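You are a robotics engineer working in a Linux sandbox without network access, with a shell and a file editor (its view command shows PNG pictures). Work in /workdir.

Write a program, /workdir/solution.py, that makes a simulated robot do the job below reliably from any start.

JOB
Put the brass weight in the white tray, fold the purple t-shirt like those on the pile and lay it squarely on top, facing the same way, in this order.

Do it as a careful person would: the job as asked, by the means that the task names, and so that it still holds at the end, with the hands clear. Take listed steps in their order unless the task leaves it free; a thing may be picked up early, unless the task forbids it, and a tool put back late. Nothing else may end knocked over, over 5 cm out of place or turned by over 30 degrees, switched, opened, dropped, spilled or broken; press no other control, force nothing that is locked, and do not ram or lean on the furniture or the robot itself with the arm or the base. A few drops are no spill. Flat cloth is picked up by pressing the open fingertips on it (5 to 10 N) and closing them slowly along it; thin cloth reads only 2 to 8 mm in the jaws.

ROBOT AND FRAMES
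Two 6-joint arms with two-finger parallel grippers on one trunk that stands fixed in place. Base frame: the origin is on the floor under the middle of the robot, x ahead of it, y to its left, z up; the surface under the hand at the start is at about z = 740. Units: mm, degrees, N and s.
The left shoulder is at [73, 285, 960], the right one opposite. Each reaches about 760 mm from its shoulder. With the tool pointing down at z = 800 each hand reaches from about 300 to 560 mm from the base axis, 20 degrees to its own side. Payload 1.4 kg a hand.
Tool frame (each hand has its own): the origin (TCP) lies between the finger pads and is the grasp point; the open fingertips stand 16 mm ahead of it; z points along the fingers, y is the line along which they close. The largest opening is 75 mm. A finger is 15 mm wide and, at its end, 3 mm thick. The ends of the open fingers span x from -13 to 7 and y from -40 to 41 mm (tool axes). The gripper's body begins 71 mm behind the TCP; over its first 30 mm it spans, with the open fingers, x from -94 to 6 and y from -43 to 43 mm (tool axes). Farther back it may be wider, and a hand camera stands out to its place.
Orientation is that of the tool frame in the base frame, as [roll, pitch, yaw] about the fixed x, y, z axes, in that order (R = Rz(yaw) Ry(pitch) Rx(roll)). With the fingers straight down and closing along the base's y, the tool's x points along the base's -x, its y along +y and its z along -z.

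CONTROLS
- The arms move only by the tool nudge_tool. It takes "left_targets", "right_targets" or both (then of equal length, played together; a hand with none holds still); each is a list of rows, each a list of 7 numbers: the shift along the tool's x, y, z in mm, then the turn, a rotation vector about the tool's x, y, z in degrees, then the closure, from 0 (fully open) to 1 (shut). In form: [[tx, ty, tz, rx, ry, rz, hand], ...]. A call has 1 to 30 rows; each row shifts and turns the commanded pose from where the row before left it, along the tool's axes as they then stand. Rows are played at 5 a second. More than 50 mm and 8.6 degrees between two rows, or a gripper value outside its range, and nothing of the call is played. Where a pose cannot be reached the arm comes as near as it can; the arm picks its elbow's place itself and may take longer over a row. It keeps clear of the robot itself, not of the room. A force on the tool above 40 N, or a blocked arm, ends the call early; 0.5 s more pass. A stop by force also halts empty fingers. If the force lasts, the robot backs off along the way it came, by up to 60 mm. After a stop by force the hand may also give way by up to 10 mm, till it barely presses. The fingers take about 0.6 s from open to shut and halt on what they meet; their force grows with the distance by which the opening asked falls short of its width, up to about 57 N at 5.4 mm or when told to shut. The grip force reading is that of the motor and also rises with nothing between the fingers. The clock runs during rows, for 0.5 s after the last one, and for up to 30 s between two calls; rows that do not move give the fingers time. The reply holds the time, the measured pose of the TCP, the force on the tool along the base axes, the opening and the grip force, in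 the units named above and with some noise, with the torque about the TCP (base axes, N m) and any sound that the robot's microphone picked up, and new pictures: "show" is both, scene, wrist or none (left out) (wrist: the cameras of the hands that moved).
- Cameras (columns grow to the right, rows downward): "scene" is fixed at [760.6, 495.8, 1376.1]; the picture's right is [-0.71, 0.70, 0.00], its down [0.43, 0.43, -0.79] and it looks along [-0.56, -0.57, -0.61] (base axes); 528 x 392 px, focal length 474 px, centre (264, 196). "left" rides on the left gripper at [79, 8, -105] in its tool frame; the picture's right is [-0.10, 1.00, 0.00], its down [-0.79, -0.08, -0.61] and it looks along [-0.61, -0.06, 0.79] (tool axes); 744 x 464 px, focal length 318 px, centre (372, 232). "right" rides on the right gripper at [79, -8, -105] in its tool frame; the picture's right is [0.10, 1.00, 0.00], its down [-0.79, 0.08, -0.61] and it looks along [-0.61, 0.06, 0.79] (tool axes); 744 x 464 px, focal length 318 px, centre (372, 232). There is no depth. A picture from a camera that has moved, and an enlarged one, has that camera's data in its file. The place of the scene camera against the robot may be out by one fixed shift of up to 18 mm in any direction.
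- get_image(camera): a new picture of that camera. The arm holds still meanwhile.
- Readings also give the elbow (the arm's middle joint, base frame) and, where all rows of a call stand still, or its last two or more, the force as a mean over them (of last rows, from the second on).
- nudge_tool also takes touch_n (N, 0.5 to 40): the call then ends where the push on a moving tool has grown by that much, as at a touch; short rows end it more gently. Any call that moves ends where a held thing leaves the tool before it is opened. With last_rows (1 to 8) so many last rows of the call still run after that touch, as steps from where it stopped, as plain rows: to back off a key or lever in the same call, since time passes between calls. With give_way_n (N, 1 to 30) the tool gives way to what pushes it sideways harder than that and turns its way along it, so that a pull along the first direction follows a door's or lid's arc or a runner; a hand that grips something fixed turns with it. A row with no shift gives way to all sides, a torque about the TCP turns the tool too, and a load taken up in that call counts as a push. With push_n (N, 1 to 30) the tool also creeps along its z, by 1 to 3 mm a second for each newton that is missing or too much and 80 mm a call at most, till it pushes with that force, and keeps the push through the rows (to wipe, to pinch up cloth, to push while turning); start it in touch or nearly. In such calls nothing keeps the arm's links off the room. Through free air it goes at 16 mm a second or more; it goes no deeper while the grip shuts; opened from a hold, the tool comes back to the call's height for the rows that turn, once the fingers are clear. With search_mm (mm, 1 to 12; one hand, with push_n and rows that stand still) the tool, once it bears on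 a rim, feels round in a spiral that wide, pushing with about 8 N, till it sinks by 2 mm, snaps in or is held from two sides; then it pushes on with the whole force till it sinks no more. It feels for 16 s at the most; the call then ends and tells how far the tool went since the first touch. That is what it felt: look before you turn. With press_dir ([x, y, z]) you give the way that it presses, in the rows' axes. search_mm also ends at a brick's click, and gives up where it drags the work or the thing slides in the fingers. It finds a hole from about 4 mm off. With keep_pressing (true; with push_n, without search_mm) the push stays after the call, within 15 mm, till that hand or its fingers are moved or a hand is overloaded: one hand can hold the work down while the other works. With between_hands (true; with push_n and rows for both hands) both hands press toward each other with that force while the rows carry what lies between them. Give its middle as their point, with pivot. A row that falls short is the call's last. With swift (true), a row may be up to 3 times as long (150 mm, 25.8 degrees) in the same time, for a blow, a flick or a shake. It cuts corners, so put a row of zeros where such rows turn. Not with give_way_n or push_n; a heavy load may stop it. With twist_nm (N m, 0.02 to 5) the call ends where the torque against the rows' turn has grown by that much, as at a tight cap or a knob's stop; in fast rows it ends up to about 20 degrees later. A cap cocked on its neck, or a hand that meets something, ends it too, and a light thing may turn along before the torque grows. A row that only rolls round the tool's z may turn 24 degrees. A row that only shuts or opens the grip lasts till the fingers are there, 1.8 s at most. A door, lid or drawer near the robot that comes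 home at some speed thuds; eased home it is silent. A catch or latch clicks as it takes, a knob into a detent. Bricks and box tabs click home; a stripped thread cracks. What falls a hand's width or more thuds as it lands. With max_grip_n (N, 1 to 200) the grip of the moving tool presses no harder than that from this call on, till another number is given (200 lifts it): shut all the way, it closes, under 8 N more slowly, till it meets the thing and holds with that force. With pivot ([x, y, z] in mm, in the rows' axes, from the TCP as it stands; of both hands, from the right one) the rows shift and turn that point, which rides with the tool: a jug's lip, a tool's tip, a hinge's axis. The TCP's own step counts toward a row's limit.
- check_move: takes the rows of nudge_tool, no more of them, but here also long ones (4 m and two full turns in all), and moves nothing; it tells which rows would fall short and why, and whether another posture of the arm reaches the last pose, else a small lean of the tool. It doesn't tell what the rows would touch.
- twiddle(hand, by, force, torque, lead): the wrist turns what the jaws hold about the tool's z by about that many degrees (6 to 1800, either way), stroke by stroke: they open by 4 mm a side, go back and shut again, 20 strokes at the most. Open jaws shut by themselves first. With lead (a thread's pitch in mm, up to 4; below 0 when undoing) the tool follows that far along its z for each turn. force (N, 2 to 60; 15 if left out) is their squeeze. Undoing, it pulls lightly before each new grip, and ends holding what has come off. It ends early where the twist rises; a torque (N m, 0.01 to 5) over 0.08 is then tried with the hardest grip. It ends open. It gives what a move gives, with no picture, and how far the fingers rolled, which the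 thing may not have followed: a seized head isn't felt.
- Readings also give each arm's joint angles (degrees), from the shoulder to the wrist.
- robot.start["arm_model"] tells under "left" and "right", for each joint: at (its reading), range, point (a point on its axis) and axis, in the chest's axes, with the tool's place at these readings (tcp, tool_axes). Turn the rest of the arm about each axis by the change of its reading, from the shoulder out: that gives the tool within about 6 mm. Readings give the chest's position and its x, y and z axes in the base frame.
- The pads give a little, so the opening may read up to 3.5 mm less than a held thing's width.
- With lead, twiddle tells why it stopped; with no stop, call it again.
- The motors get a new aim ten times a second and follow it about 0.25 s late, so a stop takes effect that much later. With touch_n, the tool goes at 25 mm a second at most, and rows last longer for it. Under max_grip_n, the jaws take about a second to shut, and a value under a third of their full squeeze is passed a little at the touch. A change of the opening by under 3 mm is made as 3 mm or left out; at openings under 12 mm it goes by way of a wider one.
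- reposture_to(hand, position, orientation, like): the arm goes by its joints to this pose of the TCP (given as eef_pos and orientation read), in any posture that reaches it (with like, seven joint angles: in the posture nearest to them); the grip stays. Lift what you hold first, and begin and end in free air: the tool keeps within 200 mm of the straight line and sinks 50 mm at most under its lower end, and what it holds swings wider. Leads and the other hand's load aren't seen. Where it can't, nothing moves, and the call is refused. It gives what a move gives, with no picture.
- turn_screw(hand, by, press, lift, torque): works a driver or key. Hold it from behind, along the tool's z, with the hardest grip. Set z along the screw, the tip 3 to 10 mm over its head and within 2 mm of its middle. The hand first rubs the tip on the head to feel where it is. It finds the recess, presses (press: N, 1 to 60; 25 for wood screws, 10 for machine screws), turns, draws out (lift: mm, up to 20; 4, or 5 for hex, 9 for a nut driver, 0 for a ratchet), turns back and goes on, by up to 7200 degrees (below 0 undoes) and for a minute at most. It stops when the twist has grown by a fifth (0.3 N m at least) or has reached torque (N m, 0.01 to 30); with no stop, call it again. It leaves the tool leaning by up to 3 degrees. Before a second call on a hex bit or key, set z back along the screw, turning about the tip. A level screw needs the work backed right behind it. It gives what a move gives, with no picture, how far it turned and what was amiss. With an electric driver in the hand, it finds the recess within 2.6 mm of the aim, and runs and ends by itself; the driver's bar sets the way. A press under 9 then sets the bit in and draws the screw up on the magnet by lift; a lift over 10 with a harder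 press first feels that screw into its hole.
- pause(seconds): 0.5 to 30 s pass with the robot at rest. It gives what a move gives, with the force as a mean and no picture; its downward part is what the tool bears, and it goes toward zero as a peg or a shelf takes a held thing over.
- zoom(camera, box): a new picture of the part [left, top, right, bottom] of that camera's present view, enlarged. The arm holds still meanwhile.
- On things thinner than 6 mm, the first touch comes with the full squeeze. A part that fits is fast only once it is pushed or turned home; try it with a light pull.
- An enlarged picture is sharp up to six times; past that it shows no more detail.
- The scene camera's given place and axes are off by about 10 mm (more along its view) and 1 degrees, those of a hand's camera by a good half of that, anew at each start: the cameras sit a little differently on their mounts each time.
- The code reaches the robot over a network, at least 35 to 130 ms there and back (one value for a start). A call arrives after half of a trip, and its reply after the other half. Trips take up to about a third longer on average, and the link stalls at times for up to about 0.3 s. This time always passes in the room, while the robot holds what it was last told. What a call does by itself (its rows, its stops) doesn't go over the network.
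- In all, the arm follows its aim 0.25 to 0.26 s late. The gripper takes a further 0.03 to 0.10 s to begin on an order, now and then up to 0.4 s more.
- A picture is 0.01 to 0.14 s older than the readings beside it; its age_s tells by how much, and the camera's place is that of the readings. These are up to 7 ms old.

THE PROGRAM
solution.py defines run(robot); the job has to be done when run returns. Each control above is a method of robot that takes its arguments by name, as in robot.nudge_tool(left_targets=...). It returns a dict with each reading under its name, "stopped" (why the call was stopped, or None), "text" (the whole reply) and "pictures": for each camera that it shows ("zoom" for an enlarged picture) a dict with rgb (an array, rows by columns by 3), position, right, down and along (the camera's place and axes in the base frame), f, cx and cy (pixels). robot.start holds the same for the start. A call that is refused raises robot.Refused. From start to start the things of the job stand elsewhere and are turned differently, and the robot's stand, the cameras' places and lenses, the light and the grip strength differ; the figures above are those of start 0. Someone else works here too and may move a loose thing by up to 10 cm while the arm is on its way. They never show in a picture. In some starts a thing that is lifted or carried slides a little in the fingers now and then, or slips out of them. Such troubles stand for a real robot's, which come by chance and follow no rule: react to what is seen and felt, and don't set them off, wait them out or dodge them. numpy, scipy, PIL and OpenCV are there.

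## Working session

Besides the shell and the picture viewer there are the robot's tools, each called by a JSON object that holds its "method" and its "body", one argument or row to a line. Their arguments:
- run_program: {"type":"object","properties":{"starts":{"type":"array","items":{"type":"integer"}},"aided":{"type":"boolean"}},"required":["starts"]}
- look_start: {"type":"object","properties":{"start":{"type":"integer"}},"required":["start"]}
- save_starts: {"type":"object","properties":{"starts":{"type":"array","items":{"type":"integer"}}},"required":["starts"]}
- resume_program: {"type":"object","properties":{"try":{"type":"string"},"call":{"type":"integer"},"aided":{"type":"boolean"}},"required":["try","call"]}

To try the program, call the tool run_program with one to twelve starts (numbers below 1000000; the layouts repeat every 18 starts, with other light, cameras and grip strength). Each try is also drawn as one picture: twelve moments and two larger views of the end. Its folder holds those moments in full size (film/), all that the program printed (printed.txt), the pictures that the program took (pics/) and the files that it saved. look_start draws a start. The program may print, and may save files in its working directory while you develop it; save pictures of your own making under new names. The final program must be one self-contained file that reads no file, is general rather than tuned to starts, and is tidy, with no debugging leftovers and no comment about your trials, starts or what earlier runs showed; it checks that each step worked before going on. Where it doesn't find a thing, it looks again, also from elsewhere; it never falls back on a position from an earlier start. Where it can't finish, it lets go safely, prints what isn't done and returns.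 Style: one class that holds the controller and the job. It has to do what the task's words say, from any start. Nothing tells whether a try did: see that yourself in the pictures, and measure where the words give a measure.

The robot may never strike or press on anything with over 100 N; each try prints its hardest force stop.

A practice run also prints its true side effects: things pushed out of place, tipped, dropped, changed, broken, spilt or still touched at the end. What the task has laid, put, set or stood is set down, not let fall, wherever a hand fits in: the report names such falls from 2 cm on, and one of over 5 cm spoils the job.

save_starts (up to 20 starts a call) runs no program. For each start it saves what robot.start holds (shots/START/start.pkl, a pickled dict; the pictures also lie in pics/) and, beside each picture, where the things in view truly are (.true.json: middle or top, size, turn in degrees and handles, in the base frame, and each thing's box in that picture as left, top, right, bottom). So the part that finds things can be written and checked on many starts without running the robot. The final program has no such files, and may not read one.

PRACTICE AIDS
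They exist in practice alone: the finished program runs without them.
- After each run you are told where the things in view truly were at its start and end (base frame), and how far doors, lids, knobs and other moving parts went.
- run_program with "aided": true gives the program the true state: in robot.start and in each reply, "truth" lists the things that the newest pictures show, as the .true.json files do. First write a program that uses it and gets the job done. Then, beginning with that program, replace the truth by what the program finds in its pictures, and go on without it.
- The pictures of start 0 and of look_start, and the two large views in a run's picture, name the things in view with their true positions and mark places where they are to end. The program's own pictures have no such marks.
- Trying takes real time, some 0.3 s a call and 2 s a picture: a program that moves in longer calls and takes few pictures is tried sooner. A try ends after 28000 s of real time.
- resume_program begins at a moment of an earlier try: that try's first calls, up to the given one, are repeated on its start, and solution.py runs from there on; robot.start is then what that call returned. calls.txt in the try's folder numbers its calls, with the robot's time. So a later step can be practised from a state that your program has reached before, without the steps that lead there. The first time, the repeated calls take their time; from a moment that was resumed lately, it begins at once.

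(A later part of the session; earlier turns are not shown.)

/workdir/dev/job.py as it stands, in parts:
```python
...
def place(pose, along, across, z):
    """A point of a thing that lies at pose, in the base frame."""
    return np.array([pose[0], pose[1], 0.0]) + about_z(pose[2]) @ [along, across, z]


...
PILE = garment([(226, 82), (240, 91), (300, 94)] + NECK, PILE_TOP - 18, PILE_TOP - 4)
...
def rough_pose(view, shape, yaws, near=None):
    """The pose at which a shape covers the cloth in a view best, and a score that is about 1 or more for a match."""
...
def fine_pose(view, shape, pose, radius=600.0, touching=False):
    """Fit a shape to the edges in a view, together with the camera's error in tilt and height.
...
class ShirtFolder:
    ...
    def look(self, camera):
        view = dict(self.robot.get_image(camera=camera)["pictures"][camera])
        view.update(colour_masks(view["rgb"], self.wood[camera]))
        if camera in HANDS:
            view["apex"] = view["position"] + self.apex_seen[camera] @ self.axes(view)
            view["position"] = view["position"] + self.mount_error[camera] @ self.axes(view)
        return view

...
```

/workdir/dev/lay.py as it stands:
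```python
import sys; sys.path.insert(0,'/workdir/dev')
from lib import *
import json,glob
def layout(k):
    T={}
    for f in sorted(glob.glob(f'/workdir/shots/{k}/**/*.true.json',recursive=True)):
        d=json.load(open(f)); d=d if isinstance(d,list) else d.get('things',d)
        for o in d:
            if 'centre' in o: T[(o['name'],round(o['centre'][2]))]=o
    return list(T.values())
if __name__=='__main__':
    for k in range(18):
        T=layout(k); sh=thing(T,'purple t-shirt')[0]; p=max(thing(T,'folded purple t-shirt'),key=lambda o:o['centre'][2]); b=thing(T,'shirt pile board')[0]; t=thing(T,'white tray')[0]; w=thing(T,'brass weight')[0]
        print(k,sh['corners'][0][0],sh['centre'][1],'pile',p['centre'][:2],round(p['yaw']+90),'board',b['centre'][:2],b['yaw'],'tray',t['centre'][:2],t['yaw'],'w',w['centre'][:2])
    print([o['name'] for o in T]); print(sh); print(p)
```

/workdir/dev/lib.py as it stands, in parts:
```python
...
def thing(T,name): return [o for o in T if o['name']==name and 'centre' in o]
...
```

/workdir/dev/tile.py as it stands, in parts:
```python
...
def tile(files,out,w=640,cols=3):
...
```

```bash
cd /workdir; cat dev/pt.py; echo ------; cat dev/lib.py; echo ------; cat solution.py; ls dev runs
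```

```text
import sys,time; sys.path.insert(0,'/workdir/dev')
from lay import layout,thing,pickle
from job import *
import types
np.set_printoptions(precision=1,suppress=True,linewidth=200)
S={}
t=time.process_time()
for k in list(range(18))+list(range(1000,1018)):
    st=pickle.load(open(f'/workdir/shots/{k}/start.pkl','rb')); T=layout(k%18)
    sh=thing(T,'purple t-shirt')[0]; pl=max(thing(T,'folded purple t-shirt'),key=lambda o:o['centre'][2])
    tru={'shirt':[sh['corners'][0][0],sh['centre'][1],0],'pile':[*pl['centre'][:2],pl['yaw']+90],'tray':thing(T,'white tray')[0]['centre'],'weight':thing(T,'brass weight')[0]['centre']}
    f=ShirtFolder(types.SimpleNamespace(start=st,get_image=lambda camera:st))
    for cam,os_ in(('scene','pile shirt tray weight'),('left','pile tray weight'),('right','shirt weight')):
        v=f.look(cam)
        for o in os_.split():
            r=getattr(f,'see_'+o)(v)
            if r is None: S.setdefault('none '+cam+' '+o,[]).append(k); continue
            if o=='pile':
                if cam=='scene': f.pile=r
                r=np.r_[place(r,340,0,0)[:2],r[2]]
            e=r-tru[o]
            if abs(e).max()>45: print(k,cam,o,e)
            S.setdefault(cam+' '+o,[]).append(np.r_[e,v['fit'][0][3:],v['fit'][1:],v['score']*10] if o in('pile','shirt') else e)
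print(time.process_time()-t)
for n,v in S.items():
    v=np.array(v)
    if 'none' in n: print(n,v)
    else: print(n,v.mean(0),v.std(0),v.min(0),v.max(0))
------
import numpy as np, os, time, pickle, cv2
from scipy.spatial.transform import Rotation as Rot
H=('left','right')
DOWN=np.diag([-1.,1.,-1.])
def rv(v): return Rot.from_rotvec(np.asarray(v,float),degrees=True).as_matrix()
def logr(R): return Rot.from_matrix(R).as_rotvec(degrees=True)
def rz(a): return rv([0,0,a])
def eul(o): return Rot.from_euler('xyz',o,degrees=True).as_matrix()
def unit(v): v=np.asarray(v,float); return v/np.linalg.norm(v)
def startno(): return int(os.getcwd().split('start')[-1].split('_')[0])
def axrot(a,t):
    K=np.array([[0,-a[2],a[1]],[a[2],0,-a[0]],[-a[1],a[0],0]])
    return np.eye(3)+np.sin(t)*K+(1-np.cos(t))*K@K
J=[0,1,3,4,5,6]
class Kin:
    def __init__(s,m,chest=(0,0,960)):
        s.at=np.array(m['at'])[J]; s.rng=np.array(m['range'])[J]
        s.pt=np.array(m['point'])[J]+chest; s.ax=np.array([unit(a) for a in np.array(m['axis'])[J]])
        s.tcp=np.array(m['tcp'])+chest; s.R=Rot.from_matrix(np.array(m['tool_axes']).T).as_matrix()
    def fk(s,q,full=False):
        R=np.eye(3); t=np.zeros(3); P=[];A=[]
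        for a,p,d in zip(s.ax,s.pt,np.radians(q-s.at)):
            P.append(R@p+t);A.append(R@a)
            Q=axrot(a,d); t=t+R@(p-Q@p); R=R@Q
        if full: return R@s.tcp+t,R@s.R,np.array(P),np.array(A)
        return R@s.tcp+t,R@s.R
    def ik(s,p,R,q=None,n=40):
        q=s.at.copy() if q is None else np.array(q,float)
        for i in range(n):
            p0,R0,P,A=s.fk(q,True)
            e=np.r_[p-p0,200*np.radians(logr(R@R0.T))]
            if np.linalg.norm(e)<0.2: break
            Jm=np.vstack([np.cross(A,p0-P).T,200*A.T])
            d=np.degrees(np.linalg.solve(Jm.T@Jm+30*np.eye(6),Jm.T@e))
            d*=min(1,20/np.abs(d).max())
            q=np.clip(q+d,s.rng[:,0],s.rng[:,1])
        return q,np.linalg.norm(e)
class Bot:
    def __init__(s,robot):
        s.r=robot; s.last=robot.start
        am=robot.start.get('arm_model') or pickle.load(open('/workdir/shots/0/start.pkl','rb'))['arm_model']
        s.kin={h:Kin(am[h]) for h in H}
        s.cmd={h:s.pose(h) for h in H}
        s.grip={h:(1.0 if s.last[h+'_gripper_width']<15 else max(0,1-s.last[h+'_gripper_width']/75)) for h in H}
        s.log=[]; s.t0=time.time(); s.n=0
    def pose(s,h): return np.array(s.last[h+'_eef_pos'],float),eul(s.last[h+'_orientation'])
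    def q(s,h): return np.array(s.last[h+'_joint angles'])[J]
    def say(s,tag,hs=H):
        r=s.last
        for h in hs:
            p,R=s.pose(h)
            print(f"{tag:10s} {h[0]} t={r['time']:.1f}/{time.time()-s.t0:.0f} p={p} dp={np.round(p-s.cmd[h][0],1)} dR={np.round(logr(R@s.cmd[h][1].T),1)} F={r.get(h+'_mean force',r[h+'_contact_force'])} w={r[h+'_gripper_width']} g={r[h+'_grip_force']} {r['stopped'] or ''}")
        extra={k:v for k,v in r.items() if not k.startswith(('left_','right_','chest')) and k not in('text','time','pictures','truth','stopped','arm_model') and 'joints allow' not in k}
        if extra: print('      ',extra)
    def play(s,paths,tag='',**kw):
        """paths: hand -> list of (p,R,g) absolute"""
        n=len(next(iter(paths.values())))
        for a in range(0,n,30):
            args={}
            for h,path in paths.items():
                p0,R0=s.cmd[h]; rows=[]
                for p,R,g in path[a:a+30]:
                    g=s.grip[h] if g is None else g
                    rows.append([*map(float,R0.T@(p-p0)),*map(float,logr(R0.T@R)),float(g)]); p0,R0=np.array(p,float),R; s.grip[h]=g
                s.cmd[h]=(p0,R0); args[h+'_targets']=rows
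            s.last=s.r.nudge_tool(**args,**kw)
            if s.last['stopped'] or 'out of reach' in s.last['text']:
                s.say(tag,list(paths)); raise RuntimeError('stopped')
        s.say(tag,list(paths))
        return s.last
    def move(s,goals,speed=200,turn=40,hold=0,tag='move',**kw):
        """goals: hand -> (p,R,g) or list of them"""
        goals={h:(g if isinstance(g,list) else [g]) for h,g in goals.items()}
        paths={h:[] for h in goals}; cur={h:s.cmd[h] for h in goals}
        for i in range(len(next(iter(goals.values())))):
            n=1; seg={}
            for h in goals:
                p,R,g=(list(goals[h][i])+[None,None])[:3]
                p=cur[h][0] if p is None else np.array(p,float); R=cur[h][1] if R is None else R
                w=logr(cur[h][1].T@R); seg[h]=(p,R,g,w)
                n=max(n,np.linalg.norm(p-cur[h][0])/(speed/5),np.linalg.norm(w)/(turn/5))
            n=int(np.ceil(n))
            for h,(p,R,g,w) in seg.items():
                for k in range(1,n+1): paths[h].append((cur[h][0]+(p-cur[h][0])*k/n,cur[h][1]@rv(w*k/n),g))
                cur[h]=(p,R)
        for h in paths: paths[h]+=[paths[h][-1]]*hold
        return s.play(paths,tag,**kw)
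    def sync(s,h): s.cmd[h]=s.pose(h)
    def snap(s,cam,tag='',box=None):
        r=s.r.get_image(camera=cam) if box is None else s.r.zoom(camera=cam,box=[int(b) for b in box])
        pic=next(iter(r['pictures'].values()))
        s.n+=1
        rec=dict(cam=cam,tag=tag,pic=pic,truth=r.get('truth'),state={k:v for k,v in s.last.items() if k.startswith(('left_','right_','time'))},cmd=dict(s.cmd))
        os.makedirs('s',exist_ok=True)
        pickle.dump(rec,open(f's/{s.n:03d}_{cam}_{tag}.pkl','wb'))
        cv2.imwrite(f's/{s.n:03d}_{cam}_{tag}.png',pic['rgb'][:,:,::-1])
        s.truth=r.get('truth')
        return pic
    def shirt(s,truth=None):
        for o in truth or s.truth or []:
            if o['name']=='purple t-shirt': return o
def project(pic,P):
    d=np.asarray(P,float)-pic['position']; z=d@pic['along']
    return np.stack([pic['cx']+pic['f']*(d@pic['right'])/z,pic['cy']+pic['f']*(d@pic['down'])/z],-1)
def topview(pic,x0,x1,y0,y1,z=742,res=1.0):
    """rows: x from x1 (top) to x0; cols: y from y1 (left) to y0"""
    X,Y=np.meshgrid(np.arange(x1,x0,-res),np.arange(y1,y0,-res),indexing='ij')
    P=np.stack([X,Y,X*0+z],-1); uv=project(pic,P).astype(np.float32)
    uv[(P-pic['position'])@pic['along']<10]=-10
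    return cv2.remap(pic['rgb'],uv[...,0]-.5,uv[...,1]-.5,cv2.INTER_LINEAR)

BASE={'left':np.array([60,300,960.]),'right':np.array([60,-300,960.])}
HULL=np.array([[80,0,-105,22],[0,0,12,10]]+[[x,y,z,0] for x in(-94,10) for y in(-50,50) for z in(-70,-100)],float)
def aik(h,p,R):
    """vectorised; returns q2..q6 and the margin to the limits (deg)"""
    x,z=R[...,0],R[...,2]
    W=p-166.3*z-44*x-BASE[h]
    az=np.arctan2(W[...,1],W[...,0]); c,s_=np.cos(az),np.sin(az)
    zr=z[...,0]*c+z[...,1]*s_; zn=-z[...,0]*s_+z[...,1]*c
    pit=np.arctan2(-z[...,2],zr)
    r=np.hypot(W[...,0],W[...,1])-20-74*np.cos(pit); hh=W[...,2]+74*np.sin(pit)
    d=np.hypot(r,hh); a,b=264,252.24
    el=np.degrees(np.arccos(np.clip((d*d-a*a-b*b)/(2*a*b),-1,1)))
    q2=np.degrees(np.arctan2(r,hh)-np.arccos(np.clip((d*d+a*a-b*b)/(2*a*d),-1,1)))
    q3=el+13.76; q4=np.degrees(pit)-(q2+q3-90); q5=np.degrees(np.arcsin(np.clip(zn,-1,1)))
    x0=np.stack([-np.sin(pit)*c,-np.sin(pit)*s_,-np.cos(pit)],-1)
    q6=np.degrees(np.arctan2((np.cross(x0,x)*z).sum(-1),(x0*x).sum(-1)))
    pts=p[...,None,:]+np.einsum('...ij,kj->...ki',R,HULL[:,:3])
    clear=(np.maximum(pts[...,0]-164,pts[...,2]-880)-HULL[:,3]).min(-1)
    m=np.min([clear,(514-d),175-q3,88-abs(q4),88-abs(q5),118-abs(q6),118-q2,q2+88],axis=0)
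    return np.stack([np.degrees(az),q2,q3,q4,q5,q6],-1),m
TIP=12.
def tool(yaw,a=0,b=0):
    """a: fingers lean along the yaw direction, b: to its left"""
    e=np.stack(np.broadcast_arrays(yaw,b,-np.asarray(a)),-1).astype(float)
    return Rot.from_euler('ZXY',e.reshape(-1,3),degrees=True).as_matrix().reshape(e.shape[:-1]+(3,3))@DOWN
def lean(h,tip,yaw,ar=(-30,50),br=(-50,50),a0=0,b0=0,wb=1,need=8,dz=(0,)):
    A,B=np.meshgrid(np.arange(ar[0],ar[1]+.1,2.5),np.arange(br[0],br[1]+.1,2.5)); A=A.ravel();B=B.ravel()
    R=tool(yaw,A,B); m=np.min([aik(h,tip+[0,0,k]-TIP*R[...,2],R)[1] for k in dz],0)
    i=np.argmin((A-a0)**2+wb*(B-b0)**2+1000*np.maximum(need-m,0))
    return tip-TIP*R[i][:,2],R[i],(A[i],B[i],round(m[i],1))
def thing(T,name): return [o for o in T if o['name']==name and 'centre' in o]
def tolog():
    import sys; sys.stdout=open('log.txt','w',buffering=1); np.set_printoptions(precision=1,suppress=True,linewidth=200,legacy='1.25')

def guard(f):
    def run(robot):
        import traceback,sys
        tolog()
        try: f(robot)
        except Exception: print('EXC',traceback.format_exc()[-600:])
    return run
------
import sys; sys.path.insert(0,'/workdir/dev')
from seq4 import *
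a=dict(hemyaw=-25,uh=60,hl=155); c=dict(uh=50,hl=150)
V={13:(a,{}),31:(c,dict(inset=4,op2=70)),49:(a,dict(roll=30)),67:(c,dict(gap2=36)),85:(a,dict(land='A')),103:(c,dict(land='D')),139:(c,dict(land='S')),175:(a,dict(inset=4,op2=70,gap2=34)),
121:(c,dict(roll=30,inset=6,op2=70)),157:(c,dict(land='A',inset=6,gap2=32))}
@guard
def run(robot):
    v=V[startno()]; print(v); b=B2(robot)
    from lay import layout
    T=layout(startno()%18)
    first(b,T,**v[0]); second(b,T,**{**dict(inset=10,op2=60,gap2=24),**v[1]})
dev:
__pycache__
blank.png
col.py
crop.py
ev.py
exp.py
job.py
lay.py
lib.py
m_left.png
m_right.png
m_scene.png
mont.py
per.py
probe2.py
probe3.py
probe_an.py
pt.py
seq.py
seq2.py
seq3.py
seq4.py
t.png
t1.py
t2.py
tile.py
tl.sh
tv.py
v2.py
vis.py

runs:
002_start0
003_start103
003_start13
003_start31
003_start49
003_start67
003_start85
004_start107
004_start125
004_start143
004_start161
004_start17
004_start179
004_start197
004_start215
004_start35
004_start53
004_start71
004_start89
005_start0
005_start1
005_start2
006_start13
006_start139
006_start175
006_start31
006_start49
006_start85
007_start0
007_start1
007_start13
007_start2
008_start12
008_start13
008_start3
008_start31
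008_start4
008_start49
008_start5
008_start7
009_start13
009_start17
009_start3
009_start49
009_start5
009_start8
010_start49
011_start103
011_start13
011_start139
011_start175
011_start31
011_start49
011_start67
011_start85
012_start0
012_start13
012_start139
012_start3
012_start31
012_start4
012_start49
012_start67
013_start103
013_start121
013_start13
013_start139
013_start157
013_start175
013_start31
013_start49
013_start67
013_start85
```

```bash
cd /workdir; sed -n 295,535p dev/job.py
```

```text
        """Cut the hands' waypoints into rows: for each row, its waypoint's number and each hand's aim."""
        rows, last = [], {hand: self.aim[hand] for hand in ways}
        for number, goals in enumerate(zip(*ways.values())):
            legs = {}
            for hand, goal in zip(ways, goals):
                tip, rotation, opening = (old if new is None else new
                                          for old, new in zip(last[hand], (*goal, None, None)))
                rotation = reachable(hand, tip, rotation, need)
                legs[hand] = (*last[hand][:2], tip - last[hand][0], turn_between(last[hand][1], rotation), opening)
            least = max(max(np.linalg.norm(leg[2]) * 5 / speed, np.linalg.norm(leg[3]) / 7.2) for leg in legs.values())
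            for count in range(max(1, int(np.ceil(least))), 90):
                steps = [{hand: (tip + shift * part,
                                 reachable(hand, tip + shift * part, rotation @ turn(swing * part), need - 1), opening)
                          for hand, (tip, rotation, shift, swing, opening) in legs.items()}
                         for part in np.arange(1, count + 1) / count]
                if all(np.linalg.norm(turn_between(before[hand][1], after[hand][1])) < 8.5
                       for before, after in zip([last] + steps, steps) for hand in ways):
                    break
            else:
                raise RuntimeError("the arms have no way to the next place")
            rows += [(number, step) for step in steps]
            last = steps[-1]
        return rows

    def play(self, steps, **options):
        """Play up to 30 rows. Gives why they ended early, or None."""
        targets = {hand + "_targets": [] for hand in steps[0]}
        aim = dict(self.aim)
        for step in steps:
            for hand, (tip, rotation, opening) in step.items():
                old_tip, old, _ = aim[hand]
                shift = old.T @ (tip - old_tip - (rotation - old) @ TIP)
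                row = [*shift, *turn_between(old, rotation), np.clip(1 - opening / 75, 0, 1)]
                targets[hand + "_targets"].append([float(value) for value in row])
            aim.update(step)
        self.readings = self.robot.nudge_tool(**targets, **options)
        self.aim = aim
        ended = self.readings["stopped"] or ("short" if "out of reach" in self.readings["text"] else None)
        if ended:
            for hand in steps[0]:
                self.aim[hand] = (*self.measured(hand), aim[hand][2])
                if ended == "short":
                    self.settle(hand)
        return ended

    def settle(self, hand):
        """Make the commanded pose known again after a row that fell short."""
        try:
            self.readings = self.robot.reposture_to(
                hand=hand, position=self.readings[hand + "_eef_pos"],
                orientation=self.readings[hand + "_orientation"], like=self.readings[hand + "_joint angles"])
        except self.robot.Refused:
            pass

    def move(self, ways, speed=200.0, **options):
        """Lead the hands through waypoints (tip, rotation, opening); what is left out or None stays.

        Gives False if a force or a lost grip ended the move.
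        """
        need = 5
        rows = self.plan(ways, speed, need)
        while rows:
            batch, rows = rows[:30], rows[30:]
            ended = self.play([step for _, step in batch], **options)
            if ended == "short":
                need += 6
                if need > 20:
                    raise RuntimeError("a place is out of the arms' reach")
                number, _ = min(batch, key=lambda row: sum(np.linalg.norm(row[1][hand][0] - self.aim[hand][0])
                                                           for hand in ways))
                ways = {hand: way[number:] for hand, way in ways.items()}
                rows = self.plan(ways, speed, need)
            elif ended:
                return False
        return True

    def travel(self, ways, speed=200.0):
        """A move of empty hands through free air, where nothing should be met."""
        if not self.move(ways, speed):
            raise RuntimeError("a move was stopped: " + self.readings["stopped"])

    def set_opening(self, hands, opening, rows=2):
        self.move({hand: [(None, None, opening)] * rows for hand in hands})

    def holds(self, hand):
        return self.aim[hand][2] == 0 and self.width(hand) > 1.0

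    def stance(self, hand, point, yaw, ahead=0.0, freedom=30.0):
        """The reachable rotation nearest to the wished one for working at point, with the camera clear."""
        swivel, lean, aside = (axis.ravel() for axis in np.mgrid[-60:61:5, -20:45:1, -3:4:3].astype(float))
        options = pointing_down(yaw + swivel, lean, aside)
        spare = np.minimum(*(leeway(hand, point + z * Z, options) for z in (-12, 12)))
        camera = point + options @ (HAND_HULL[0, :3] - APEX)
        over_pile = (abs(within(self.pile, camera) - [PILE_MIDDLE, 0]) < [150, 125]).all(1)
        cost = ((swivel * 10 / freedom)**2 + (lean - ahead)**2 + 8 * aside**2 + 5000 * np.maximum(6 - spare, 0)
                + 30 * over_pile * np.maximum(PILE_TOP + 28 - camera[:, 2], 0))
        best = np.argmin(cost)
        return options[best] if spare[best] >= 5 else None

    # Seeing

    @staticmethod
    def axes(picture):
        return np.array([picture["right"], picture["down"], picture["along"]])

    def look(self, camera):
        view = dict(self.robot.get_image(camera=camera)["pictures"][camera])
        view.update(colour_masks(view["rgb"], self.wood[camera]))
        if camera in HANDS:
            view["apex"] = view["position"] + self.apex_seen[camera] @ self.axes(view)
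            view["position"] = view["position"] + self.mount_error[camera] @ self.axes(view)
        return view

    def calibrate_cameras(self):
        """Find how each hand camera sits on its mount from where it sees the open fingertips."""
        self.set_opening(HANDS, 75)
        wide = {hand: self.look(hand) for hand in HANDS}
        self.set_opening(HANDS, 14)
        for hand, view in wide.items():
            change = tints(self.look(hand)["rgb"]) - tints(view["rgb"])
            change = change[..., 2] + np.maximum(change[..., :2].max(-1), 0)
            change -= np.median(change)
            ends = view["apex"] + np.outer([-39, 39], self.measured(hand)[1][:, 1])
            seen = []
            for u, v in project(view, ends).astype(int):
                window = change[v - 45:v + 70, u - 50:u + 50]
                bared = window > max(0.2, 0.3 * np.percentile(window, 95))
                count, labels, stats, _ = cv2.connectedComponentsWithStats(bared.astype(np.uint8))
                if count > 1:
                    rows, columns = np.nonzero(labels == 1 + stats[1:, cv2.CC_STAT_AREA].argmax())
                    seen.append([u - 49.5 + columns[rows <= rows.min() + 1].mean(), v - 44.5 + rows.min()])
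            if len(seen) == 2:
                fit = least_squares(lambda error: (project(view, ends - error @ self.axes(view)) - seen).ravel(),
                                    np.zeros(3))
                if abs(fit.fun).max() < 5 and np.linalg.norm(fit.x) < 30:
                    self.mount_error[hand] = fit.x

    def views(self, hand, around):
        """Views of the table: as the cameras stand, and then from several places above a point."""
        yield from (self.look(camera) for camera in ("scene", hand))
        for shift in ((-40, 0), (-40, 130), (-40, -130), (90, 0)):
            spot = np.array([around[0] + shift[0], around[1] + shift[1], TABLE + 230])
            self.travel({hand: [(spot, pointing_down(heading(spot - ARM_BASE[hand]) / 2), 75)]})
            yield from (self.look(camera) for camera in (hand, "scene"))

    def find(self, name, see, views):
        for view in views:
            found = see(view)
            if found is not None:
                return found
        raise RuntimeError(f"the {name} was not found")

    @staticmethod
    def see_shape(view, shape, yaws, near=None):
        pose, score = rough_pose(view, shape, yaws, near)
        view["score"] = score  #DEV
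        return fine_pose(view, shape, pose)[0] if score > 0.5 else None

    def see_pile(self, view):
        yaws = range(-40, 41, 10) if self.pile is None else self.pile[2] + np.array([-8, 0, 8])
        return self.see_shape(view, PILE, yaws, self.pile)

    def see_shirt(self, view):
        return self.see_shape(view, SHIRT, range(-48, 33, 8))

    @staticmethod
    def see_tray(view):
        trays = [(area, middle) for middle, width, length, area, ground
                 in patches(view, grown(~grown(~view["white"], 1), 1), TRAY_FLOOR + 10, 3)
                 if 65 < width < 125 and 90 < length < 150 and area > 4500 and ground > 0.5]
        return max(trays, key=lambda tray: tray[0])[1] if trays else None

    def see_weight(self, view, floor=TABLE):
        """The point on which the weight stands, which may be on the pile."""
        for z in (PILE_TOP - 4, floor):
            found = [(area, middle - 12 * Z) for middle, width, length, area, _ in patches(view, view["brass"], z + 12, 3)
                     if 22 < width < 62 and length < 95 and area > 500
                     and (z == floor or (abs(within(self.pile, middle) - [PILE_MIDDLE, 0]) < [112, 92]).all())]
            if found:
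                return max(found, key=lambda weight: weight[0])[1]
        return None

    # The weight

    def grasp_weight(self, hand, spot):
        """Come down over the weight, following it if it has moved, and take it by its knob."""
        height = 130
        for _ in range(6):
            rotation = self.stance(hand, spot + 20 * Z, heading(spot - ARM_BASE[hand]))
            if rotation is None:
                return False
            self.travel({hand: [(spot + height * Z, rotation, 60), (spot + 70 * Z,)]})
            view = self.look(hand)
            seen = self.see_weight(view)
            if seen is None:
                return False
            shift, spot = np.linalg.norm(seen - spot), seen
            height = 70 if shift < 35 else 110
            if shift < 8:
                break
        lag = (self.aim[hand][0] - self.measured(hand)[0]) * FLAT
        if not self.move({hand: [(spot + lag + 55 * Z,), (spot + lag + 12 * Z,)]}, speed=80):
            return False
        self.set_opening([hand], 0)
        return 8 < self.width(hand) < 48

    def carry_weight(self, hand, spot):
        """Carry the weight over the pile's height to above a point."""
        tip, rotation, _ = self.aim[hand]
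        swing = about_z(heading(spot - ARM_BASE[hand]) - heading(tip - ARM_BASE[hand]))
        height = (PILE_TOP + 55) * Z
        return self.move({hand: [(tip * FLAT + height,), (spot * FLAT + height, swing @ rotation)]}) and self.holds(hand)

    def set_weight_down(self, hand, spot):
        lag = (self.aim[hand][0] - self.measured(hand)[0]) * FLAT
        if self.move({hand: [(spot + lag / 2 + 50 * Z,)]}, speed=120):
            self.move({hand: [(spot + lag / 2 + 12 * Z,)]}, speed=50)
        self.set_opening([hand], max(38, self.width(hand) + 12))

    def rise(self, hand, opening=None):
        tip = self.aim[hand][0]
        self.move({hand: [(None, None, opening), (tip * FLAT + max(tip[2], TABLE + 140) * Z,)]})

    def put_weight_in_tray(self):
        beside_pile = place(self.pile, PILE_MIDDLE - 60, 150, TABLE)
        for _ in range(6):
            tray = self.find("tray", self.see_tray, self.views(LEFT, beside_pile))
            spot = self.find("weight", self.see_weight, self.views(LEFT, (380, 0)))
            if np.linalg.norm((spot - tray) * FLAT) < 42:
                return
            hand = LEFT if self.stance(LEFT, spot + 20 * Z, heading(spot - ARM_BASE[LEFT])) is not None else RIGHT
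            goal = tray if hand == LEFT else place(self.pile, PILE_MIDDLE - 60, -165, TABLE)
            if self.grasp_weight(hand, spot) and self.carry_weight(hand, goal):
                if hand == LEFT:
                    goal = self.find("tray", self.see_tray, map(self.look, (hand, "scene"))) * FLAT + TRAY_FLOOR * Z
                self.set_weight_down(hand, goal)
                self.rise(hand)
            else:
                self.rise(hand, 60)
            if hand == RIGHT:
                self.park(RIGHT)
```

```bash
cd /workdir; cat dev/v2.py; echo -----; cat dev/lay.py; echo ----; cat dev/crop.py; echo ----; cat dev/tl.sh; echo ---; cat dev/tv.py; echo ---; cat dev/ev.py; echo ---; cat dev/tile.py
```

```text
from lib import *
A=np.array; Z=A([0,0,1.]); X=A([1.,0,0]); Y=A([0,1.,0])
def az(h,p): return np.degrees(np.arctan2(p[1]-BASE[h][1],p[0]-BASE[h][0]))
def margin(h,tip,R): return aik(h,tip-TIP*R[...,2],R)[1]
def fit(h,tip,R,need=8,least=None):
    t=np.arange(-30 if least is None else least,95,1.); ax=rz(az(h,tip))@[0,-1,0]
    Rs=Rot.from_rotvec(t[:,None]*ax,degrees=True).as_matrix()@R
    return Rs[np.argmin(abs(t)+100*np.maximum(need-margin(h,tip,Rs),0))]
SP=A([[0, 0, 0, 0, 50], [0, 67, 0, 1, 49], [0, 151, 2, -8, 32], [0, 214, -4, 0, 49], [0, 317, 50, 12, 34], [1, 1, 6, 1, 53], [1, 31, 38, 50, 45], [1, 123, -23, 42, 58], [1, 203, -12, 24, 59], [1, 257, -1, -8, 49], [2, 82, 0, 69, 31], [2, 53, -7, 75, 22], [3, 17, 2, -4, 31], [3, 84, 45, 26, 7], [4, -92, 3, -56, 9], [4, -83, -33, -68, 7],[4,-83,33,-68,7], [4, -21, 11, -20, 20], [4, 79, 2, -106, 13]])
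NM=['up','fo','j4','j5','ha']
def spheres(h,tip,R):
    p=tip-TIP*R[:,2]
    q,_=aik(h,p,R); a,q2,q3,q4,q5,q6=np.radians(q); e=A([np.cos(a),np.sin(a),0]); n=np.cross(Z,e)
    S=BASE[h]+20*e; E=S+264*(np.sin(q2)*e+np.cos(q2)*Z); W=p-166.3*R[:,2]-44*R[:,0]; pit=q2+q3+q4-np.pi/2
    d=np.cos(pit)*e-np.sin(pit)*Z; J4=W-74*d; up=np.sin(pit)*e+np.cos(pit)*Z
    F=lambda o,x:np.c_[x,n,np.cross(x,n),o]
    Fs=A([F(S,unit(E-S)),F(E,unit(J4-E)),F(J4,d),np.c_[R[:,2],np.cross(up,R[:,2]),up,W],np.c_[R,p]])
    return np.einsum('kij,kj->ki',Fs[SP[:,0]],np.c_[SP[:,1:4],np.ones(len(SP))])
def gap(L,Rr):
    d=np.linalg.norm(spheres('left',*L[:2])[:,None]-spheres('right',*Rr[:2]),axis=2)-SP[:,4]-SP[:,4,None]
    i,j=np.unravel_index(d.argmin(),d.shape); return round(d[i,j]),NM[SP[i,0]],NM[SP[j,0]]
class B2(Bot):
    """at[h] = (tip, R, opening) as commanded"""
    def __init__(s,robot):
        s.dry=robot is None
        if s.dry: s.at={'left':(A([274,16,941.]),DOWN,75),'right':(A([355,-285,941.]),DOWN,75)}; return
        super().__init__(robot)
        s.at={h:(s.tip(h),s.pose(h)[1],0 if s.width(h)<12 else s.width(h)) for h in H}
    def width(s,h): return s.last[h+'_gripper_width']
    def tip(s,h):
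        if s.dry: return s.at[h][0].copy()
        p,R=s.pose(h); return p+TIP*R[:,2]
    def run(s,paths,tag,**kw):
        n=len(next(iter(paths.values())))
        full={h:paths.get(h,[s.at[h]]*n) for h in H}
        g=min(gap(a,b) for a,b in list(zip(full['left'],full['right']))[::-2])
        m={h:round(min(margin(h,p,R) for p,R,_ in paths[h])) for h in paths}
        for h in paths: s.at[h]=paths[h][-1]
        tl={h:round(np.degrees(np.arccos(min(1,-s.at[h][1][2,2])))) for h in paths}
        if s.dry: s.rep.append((tag,n,g,m,tl)); return
        print(f'  [{tag}] rows {n} gap {g} margin {m} tilt {tl}')
        s.play({h:[(p-TIP*R[:,2],R,np.clip(1-w/75,0,1)) for p,R,w in path] for h,path in paths.items()},tag,**kw)
    def go(s,goals,speed=200,turn=36,rest=0,tag='go',**kw):
        goals={h:(g if isinstance(g,list) else [g]) for h,g in goals.items()}
        paths={h:[s.at[h]] for h in goals}
        for step in zip(*goals.values()):
            seg={}; n=1
            for h,g in zip(goals,step):
                p0,R0,w0=paths[h][-1]; p,R,w=[a if b is None else b for a,b in zip(paths[h][-1],list(g)+[None,None])]
                p=A(p,float); R=fit(h,p,R,7.5); seg[h]=(p0,p-p0,R0,logr(R0.T@R),w)
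                n=max(n,np.linalg.norm(p-p0)*5/speed,np.linalg.norm(seg[h][3])*5/turn)
            n=int(np.ceil(n))
            while True:
                rows={h:[(p0+d*k/n,fit(h,p0+d*k/n,R0@rv(r*k/n),4),w) for k in range(1,n+1)] for h,(p0,d,R0,r,w) in seg.items()}
                if all(np.linalg.norm(logr(a[1].T@b[1]))<8.5 for h in rows for a,b in zip([paths[h][-1]]+rows[h],rows[h])): break
                n+=1; assert n<80,(tag,seg)
            for h in rows: paths[h]+=rows[h]
        s.run({h:p[1:]+p[-1:]*rest for h,p in paths.items()},tag,**kw)
    def stance(s,h,p,yaw,a0=0,b=0):
        a=np.arange(-30,45.,1); R=tool(yaw,a,b); m=np.min([margin(h,p+k*Z,R) for k in (-18,20)],0)
        return R[np.argmin(abs(a-a0)+100*np.maximum(8-m,0))]
    def pinch(s,G,depth=14,step=6,tag='pinch'):
        """G: hand -> (point, R, opening)"""
        s.go({h:[(p+80*Z,R,w),(p+20*Z,R,w)] for h,(p,R,w) in G.items()},tag=tag+'0')
        for h in G: s.snap(h,tag+'0')
        op=max(g[2] for g in G.values()); paths={}
        for h,(p,R,w) in G.items():
            p=p+(p-s.tip(h))*[1,1,0]; ws=list(np.arange(op-step,11.9,-step))+[0,0,0]
            paths[h]=[(p+k*Z,R,w) for k in (8,-4,-depth,-depth)]+[(p-(depth+.3*(i%2))*Z,R,min(w,v)) for i,v in enumerate(ws,1)]
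        s.run(paths,tag)
        for h in G: s.snap(h,tag)
    def snap(s,*a,**k):
        if not s.dry: return super().snap(*a,**k)
    def look(s,tag,cams=('scene',)):
        if s.dry: return
        sh=None
        for c in cams:
            s.snap(c,tag); sh=s.shirt() or sh
        print('LOOK',tag,sh and {k:(np.array(v).astype(int).tolist() if k!='lies_open' else v) for k,v in sh.items() if k not in('name','box')})
        return sh
    def weight(s,T):
        w=A(thing(T,'brass weight')[0]['centre']); t=A(thing(T,'white tray')[0]['centre']); h='left'
        w[2]=760; t[2]=772; R=s.stance(h,w,az(h,w))
        s.go({h:[(w+120*Z,R,52),(w+45*Z,)],'right':[([330,-420,920],DOWN),(None,)]},tag='w0')
        if not s.dry: s.snap(h,'weight'); w=A(thing(s.truth,'brass weight')[0]['centre']); w[2]=760; R=s.stance(h,w,az(h,w))
        s.go({h:[(w+45*Z,R),(w-8*Z,)]},speed=100,tag='w1')
        s.go({h:(None,None,0)},max_grip_n=30,rest=1,tag='w2')
        R2=rz(az(h,t)-az(h,w))@R
        s.go({h:[(w+110*Z,),(t+100*Z,R2),(t+30*Z,)]},tag='w3'); s.snap(h,'tray')
        s.go({h:(t-6*Z,)},speed=60,tag='w4'); s.go({h:(None,None,38)},max_grip_n=200,tag='w5')
        s.go({h:(t+120*Z,)},tag='w6')
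    def strip(s,sh,half):
        C=A(sh['corners']); hm=A(sh['own_corners'][:2]).mean(0); C=C[np.argsort(C[:,0])]; near=C[:2][np.argsort(C[:2,1])]; far=C[2:][np.argsort(C[2:,1])]
        E=[n+unit(f-n)*half for n,f in zip(near,far)]; d=unit(far[0]-near[0])+unit(far[1]-near[1]); yaw=np.degrees(np.arctan2(d[1],d[0]))
        w=(E[1]-E[0])@rz(yaw)[:,1]; print('STRIP',(E[0]+E[1])/2,yaw,w)
        return (E[0]+E[1])/2,yaw,w
-----
import sys; sys.path.insert(0,'/workdir/dev')
from lib import *
import json,glob
def layout(k):
    T={}
    for f in sorted(glob.glob(f'/workdir/shots/{k}/**/*.true.json',recursive=True)):
        d=json.load(open(f)); d=d if isinstance(d,list) else d.get('things',d)
        for o in d:
            if 'centre' in o: T[(o['name'],round(o['centre'][2]))]=o
    return list(T.values())
if __name__=='__main__':
    for k in range(18):
        T=layout(k); sh=thing(T,'purple t-shirt')[0]; p=max(thing(T,'folded purple t-shirt'),key=lambda o:o['centre'][2]); b=thing(T,'shirt pile board')[0]; t=thing(T,'white tray')[0]; w=thing(T,'brass weight')[0]
        print(k,sh['corners'][0][0],sh['centre'][1],'pile',p['centre'][:2],round(p['yaw']+90),'board',b['centre'][:2],b['yaw'],'tray',t['centre'][:2],t['yaw'],'w',w['centre'][:2])
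    print([o['name'] for o in T]); print(sh); print(p)
----
import sys,glob; sys.path.insert(0,'/workdir/dev')
from lib import *
from tile import tile
run,w,starts,tags=sys.argv[1],int(sys.argv[2]),sys.argv[3].split(),sys.argv[4].split()
ims=[]
for s in starts:
    for t in tags:
        f=sorted(glob.glob(f'/workdir/runs/{run}_start{s}*/s/*_{t}.pkl') if not os.path.exists(f'/workdir/runs/{run}_start{s}') else glob.glob(f'/workdir/runs/{run}_start{s}/s/*_{t}.pkl'))
        if not f: ims.append(np.zeros((w,w,3),np.uint8)); continue
        d=pickle.load(open(f[-1],'rb')); pic=d['pic']; sh=thing(d['truth'] or [],'purple t-shirt'); c=np.array(sh[0]['centre'] if sh else [450,0,800.])
        uv=project(pic,c); r=pic['f']*230/((c-pic['position'])@pic['along']); k=w/2/r
        im=cv2.warpAffine(pic['rgb'][:,:,::-1],np.array([[k,0,w/2-k*uv[0]],[0,k,w/2-k*uv[1]]]),(w,w),flags=cv2.INTER_CUBIC)
        im=(255*(im/255)**.7).astype(np.uint8); cv2.putText(im,f'{s} {t}',(4,16),0,.5,(0,255,0),1); ims.append(im)
tile(ims,'/workdir/dev/t.png',w,int(sys.argv[5]) if len(sys.argv)>5 else len(tags))
----
#!/bin/bash
# tl.sh RUN W "starts" "tags"
F=""; n=0; for t in $4; do n=$((n+1)); done
for s in $3; do for t in $4; do f=$(ls /workdir/runs/$1_start$s/s/*_$t.png 2>/dev/null | tail -1); F="$F ${f:-/workdir/dev/blank.png}"; done; done
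python /workdir/dev/tile.py $2 ${5:-$n} $F
---
import sys,glob; sys.path.insert(0,'/workdir/dev')
from lib import *
from tile import tile
# tv.py "run:start ..." "tags" z W cols
ims=[]; z=float(sys.argv[3]); hw,hl=(150,260) if z<770 else (170,170)
for rs in sys.argv[1].split():
    run,s=rs.split(':')
    for t in sys.argv[2].split():
        f=sorted(glob.glob(f'/workdir/runs/{run}_start{s}/s/*_{t}.pkl'))
        if not f: ims.append(np.zeros((2*hl,2*hw,3),np.uint8)); continue
        d=pickle.load(open(f[-1],'rb')); sh=thing(d['truth'] or [],'purple t-shirt'); c=np.array(sh[0]['centre'] if sh else [450,0,800.]).round()
        im=topview(d['pic'],c[0]-hl,c[0]+hl,c[1]-hw,c[1]+hw,z)[:,:,::-1]
        im=(255*(im/255)**.7).astype(np.uint8).copy(); cv2.putText(im,f'{rs} {t}',(4,16),0,.5,(0,255,0),1)
        for k in(-95,95): im[::6,hw+k]=(0,255,0)
        ims.append(im)
n=int(sys.argv[4]); ims+=[ims[0]*0]*(-len(ims)%n)
cv2.imwrite('/workdir/dev/t.png',np.vstack([np.hstack(ims[i:i+n]) for i in range(0,len(ims),n)]))
---
import sys,glob,re; sys.path.insert(0,'/workdir/dev')
from lay import *
np.set_printoptions(legacy='1.25')
for d in sorted(glob.glob(f'/workdir/runs/{sys.argv[1]}_start*'),key=lambda d:int(d.split('start')[-1])):
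    k=int(d.split('start')[-1]); txt=open(d+'/log.txt').read(); print(k,txt.split('\n')[0][:100], 'EXC' if 'EXC' in txt else '')
    pile=max(thing(layout(k%18),'folded purple t-shirt'),key=lambda o:o['centre'][2])
    for tag in sys.argv[2:]:
        m=re.findall(r'LOOK %s (\{.*\})'%tag,txt)
        if not m: continue
        s=eval(m[-1]); f=lambda p:np.array(p)
        if tag in('end','down','mid','over'): f=lambda p:np.round((np.array(p)-np.array(pile['centre'])*[1,1,0]-[0,0,790])@rz(pile['yaw']+90)).astype(int)
        print('   ',tag,'C',str(f(s['corners']).tolist()).replace(' ',''),'own',str(f(s['own_corners']).tolist()).replace(' ',''),'neck',f(s['neck'])[:2],'top',s['top_z'])
    print('    w',re.findall(r'\n(?:hem|shoulder|half) +[lr] .* w=(\S+) g=(\S+)',txt))
---
import sys,cv2,numpy as np,os
def tile(files,out,w=640,cols=3):
    ims=[]
    for f in files:
        im=cv2.imread(f) if isinstance(f,str) else f
        im=cv2.resize(im,(w,int(round(w*im.shape[0]/im.shape[1]))),interpolation=cv2.INTER_AREA if im.shape[1]>w else cv2.INTER_CUBIC)
        if isinstance(f,str): cv2.putText(im,'/'.join(f.split('/')[-3:]).replace('pics/','').replace('runs/','').replace('.png',''),(4,16),0,0.5,(0,255,0),1)
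        ims.append(im)
    rows=[]
    for r in range(0,len(ims),cols):
        R=ims[r:r+cols]; h=max(i.shape[0] for i in R)
        R=[np.pad(i,((0,h-i.shape[0]),(0,0),(0,0))) for i in R]+[np.zeros((h,w,3),np.uint8)]*(cols-len(R))
        rows.append(np.hstack(R))
    cv2.imwrite(out,np.vstack(rows))
if __name__=='__main__':
    tile(sys.argv[3:],'/workdir/dev/t.png',int(sys.argv[1]),int(sys.argv[2]))
```

```bash
cd /workdir; ls shots/1004/pics; python dev/tile.py 640 3 shots/1004/pics/*.png shots/3/pics/*.png
```

```text
000_left.json
000_left.png
000_left.true.json
000_right.json
000_right.png
000_right.true.json
000_scene.json
000_scene.png
000_scene.true.json
```

View /workdir/dev/t.png

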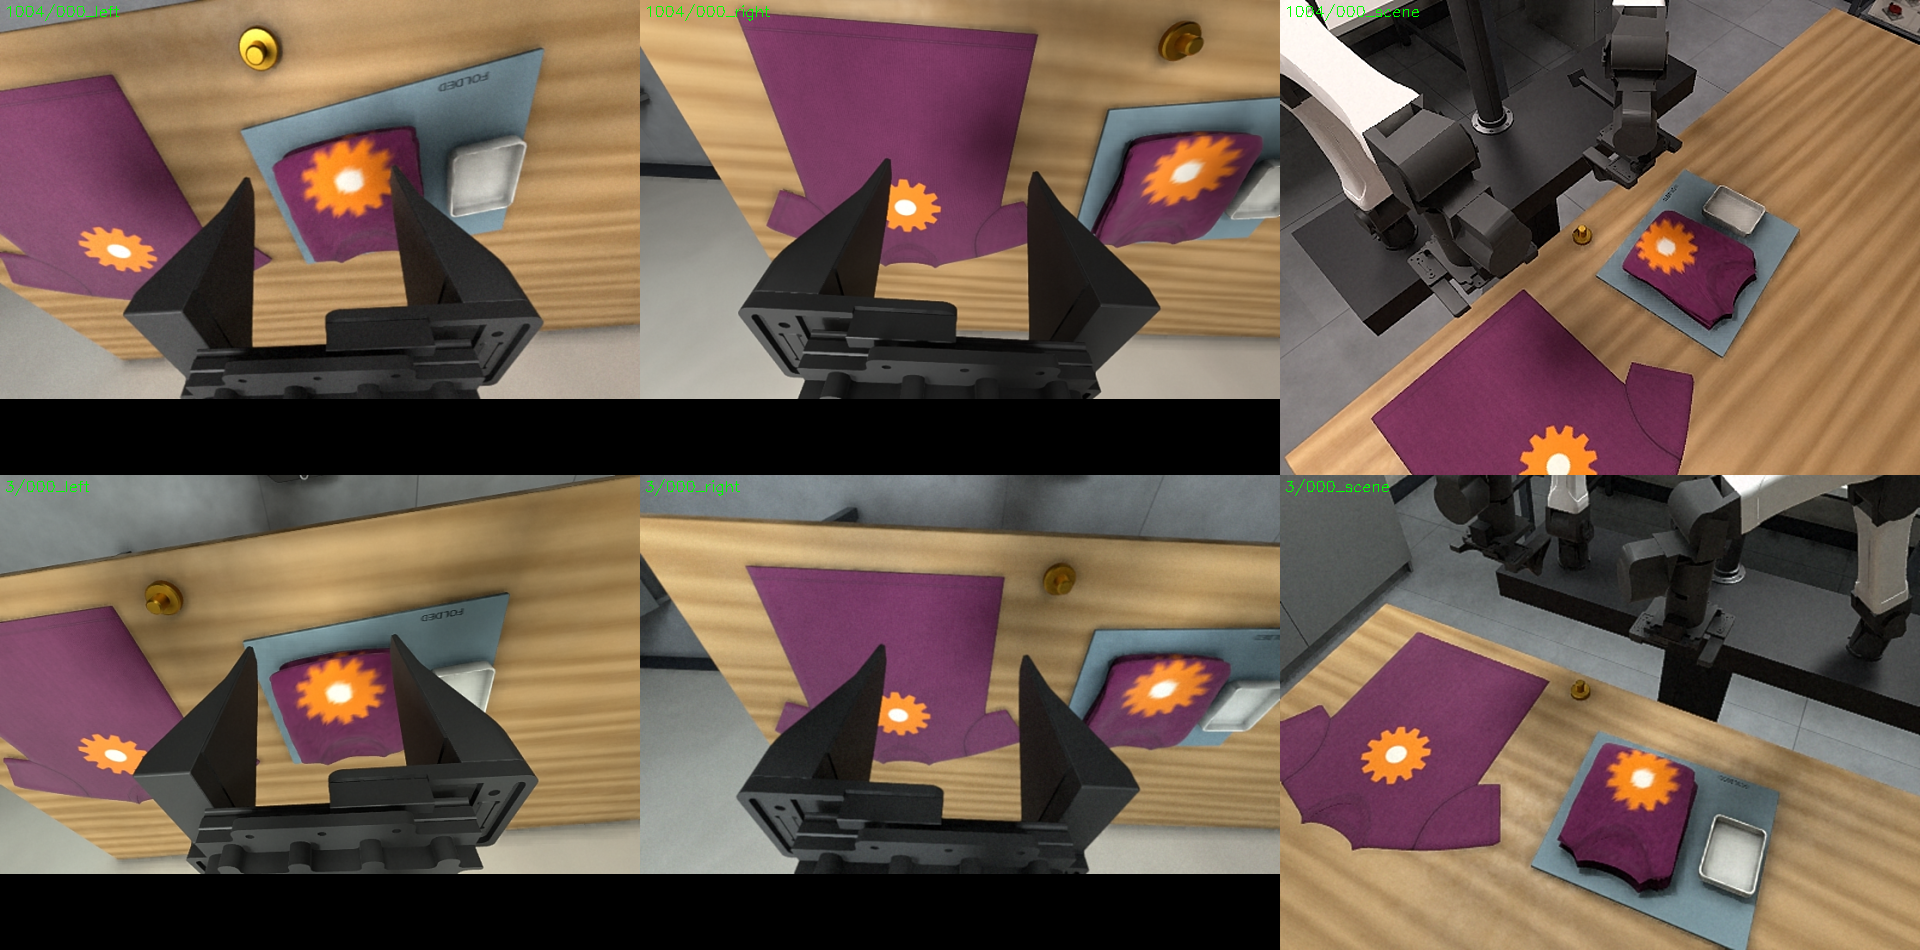

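```bash
cd /workdir; cat > dev/t3.py <<'E'
import sys,time; sys.path.insert(0,'/workdir/dev')
from lay import layout,thing,pickle
from job import *
import types
from tile import tile
np.set_printoptions(precision=2,suppress=True,linewidth=200)
ims=[]
for k in list(range(18))+list(range(1000,1018)):
    st=pickle.load(open(f'/workdir/shots/{k}/start.pkl','rb')); T=layout(k%18)
    f=ShirtFolder(types.SimpleNamespace(start=st,get_image=lambda camera:st))
    v=f.look('scene')
    p,s=rough_pose(v,PILE,range(-40,41,10)); r=fine_pose(v,PILE,p)[0]
    pl=max(thing(T,'folded purple t-shirt'),key=lambda o:o['centre'][2])
    print(k,s,np.r_[place(p,340,0,0)[:2],p[2]]-[*pl['centre'][:2],pl['yaw']+90],v['fit'][1:], f.wood['scene'])
    if r is None:
        im=v['rgb'][:,:,::-1].copy(); m=im*0
        for n,c in dict(purple=(255,0,255),orange=(0,128,255),brass=(0,255,255),ground=(0,100,0),white=(255,255,255)).items(): m[v[n]]=c
        ims+=[im,m]
tile(ims,'dev/t.png',528,4)
E
python dev/t3.py
```

```text
0 2.4988053 [37.72 -7.34  8.  ] (np.int64(76), 208) [ 0.19 -0.36  5.22]
1 2.4111235 [34.72 11.66 -3.  ] (np.int64(72), 152) [ 0.22 -0.41  4.89]
2 2.0238447 [  4.72 -13.66 -12.  ] (np.int64(66), 109) [ 0.16 -0.27  5.02]
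3 2.583227 [10.72 15.66  6.  ] (np.int64(82), 122) [ 0.18 -0.32  5.02]
4 2.4458709 [22.72  6.34 -4.  ] (np.int64(94), 110) [ 0.18 -0.27  4.84]
5 2.451261 [-14.28  17.34  -7.  ] (np.int64(62), 86) [ 0.26 -0.39  4.77]
6 2.436149 [  3.72 -13.34   6.  ] (np.int64(72), 115) [ 0.23 -0.36  5.05]
7 2.360704 [ 9.25 -9.   -2.  ] (np.int64(62), 212) [ 0.16 -0.34  5.33]
8 2.3934858 [ 2.72  2.34 -4.  ] (np.int64(56), 112) [ 0.2  -0.35  4.73]
9 2.3631012 [16.72 30.66  9.  ] (np.int64(60), 120) [ 0.21 -0.32  4.96]
10 2.3647532 [-10.28   9.34  -4.  ] (np.int64(63), 208) [ 0.21 -0.39  4.91]
11 2.5553038 [10.72 -1.66 -9.  ] (np.int64(71), 191) [ 0.17 -0.36  4.83]
12 2.052364 [24.72  0.66 -3.  ] (np.int64(79), 131) [ 0.17 -0.3   5.2 ]
13 2.4050822 [10.72 -9.66 -5.  ] (np.int64(64), 104) [ 0.17 -0.31  4.94]
14 2.7070398 [-9.28 -1.34  1.  ] (np.int64(59), 221) [ 0.24 -0.4   5.11]
15 2.180552 [26.72  8.66  4.  ] (np.int64(84), 120) [ 0.18 -0.35  5.  ]
16 2.512307 [12.72  8.34 -1.  ] (np.int64(57), 124) [ 0.23 -0.37  4.95]
17 2.5595143 [-7.28 -9.66 -1.  ] (np.int64(92), 113) [ 0.2  -0.34  5.1 ]
1000 2.5365076 [13.72 15.34 -4.  ] (np.int64(45), 78) [ 0.19 -0.34  4.9 ]
1001 2.4898536 [ 22.72 -13.66  -9.  ] (np.int64(58), 82) [ 0.19 -0.32  4.94]
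1002 2.3939962 [ 0.72 30.66 -3.  ] (np.int64(59), 138) [ 0.26 -0.4   4.91]
1003 2.5935333 [28.72 -3.66 -5.  ] (np.int64(56), 177) [ 0.14 -0.33  5.13]
1004 2.430062 [14.72 -7.34  1.  ] (np.int64(64), 114) [ 0.28 -0.39  4.84]
1005 2.2008874 [-3.28 14.66  4.  ] (np.int64(49), 131) [ 0.26 -0.38  4.89]
1006 2.3919797 [ 6.72  8.34 -1.  ] (np.int64(68), 189) [ 0.23 -0.32  5.17]
1007 2.2709455 [ 22.72 -15.66  -1.  ] (np.int64(44), 143) [ 0.19 -0.37  4.91]
1008 2.2247639 [19.72  4.66  8.  ] (np.int64(69), 129) [ 0.2  -0.34  4.98]
1009 2.3958678 [  4.72 -18.34  -3.  ] (np.int64(76), 108) [ 0.17 -0.35  4.91]
1010 1.0447026 [ 40.72  -1.66 -12.  ] (np.int64(23), 0) [ 0.   -0.31  5.56]
1011 2.5077786 [-13.28  -2.34   6.  ] (np.int64(64), 84) [ 0.22 -0.35  4.73]
1012 2.5528593 [16.72 -5.66 -4.  ] (np.int64(47), 78) [ 0.26 -0.5   4.7 ]
1013 2.3469388 [ 9.72 -0.66 -7.  ] (np.int64(69), 97) [ 0.22 -0.36  4.95]
1014 2.277409 [ 3.72 16.66  6.  ] (np.int64(99), 133) [ 0.22 -0.34  4.97]
1015 1.712765 [21.72  3.66  8.  ] (np.int64(47), 71) [ 0.23 -0.39  5.18]
1016 2.4326503 [44.72  8.34 -4.  ] (np.int64(61), 89) [ 0.22 -0.35  4.89]
1017 2.2640898 [10.25 -6.   -1.  ] (np.int64(68), 114) [ 0.23 -0.33  4.7 ]
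```

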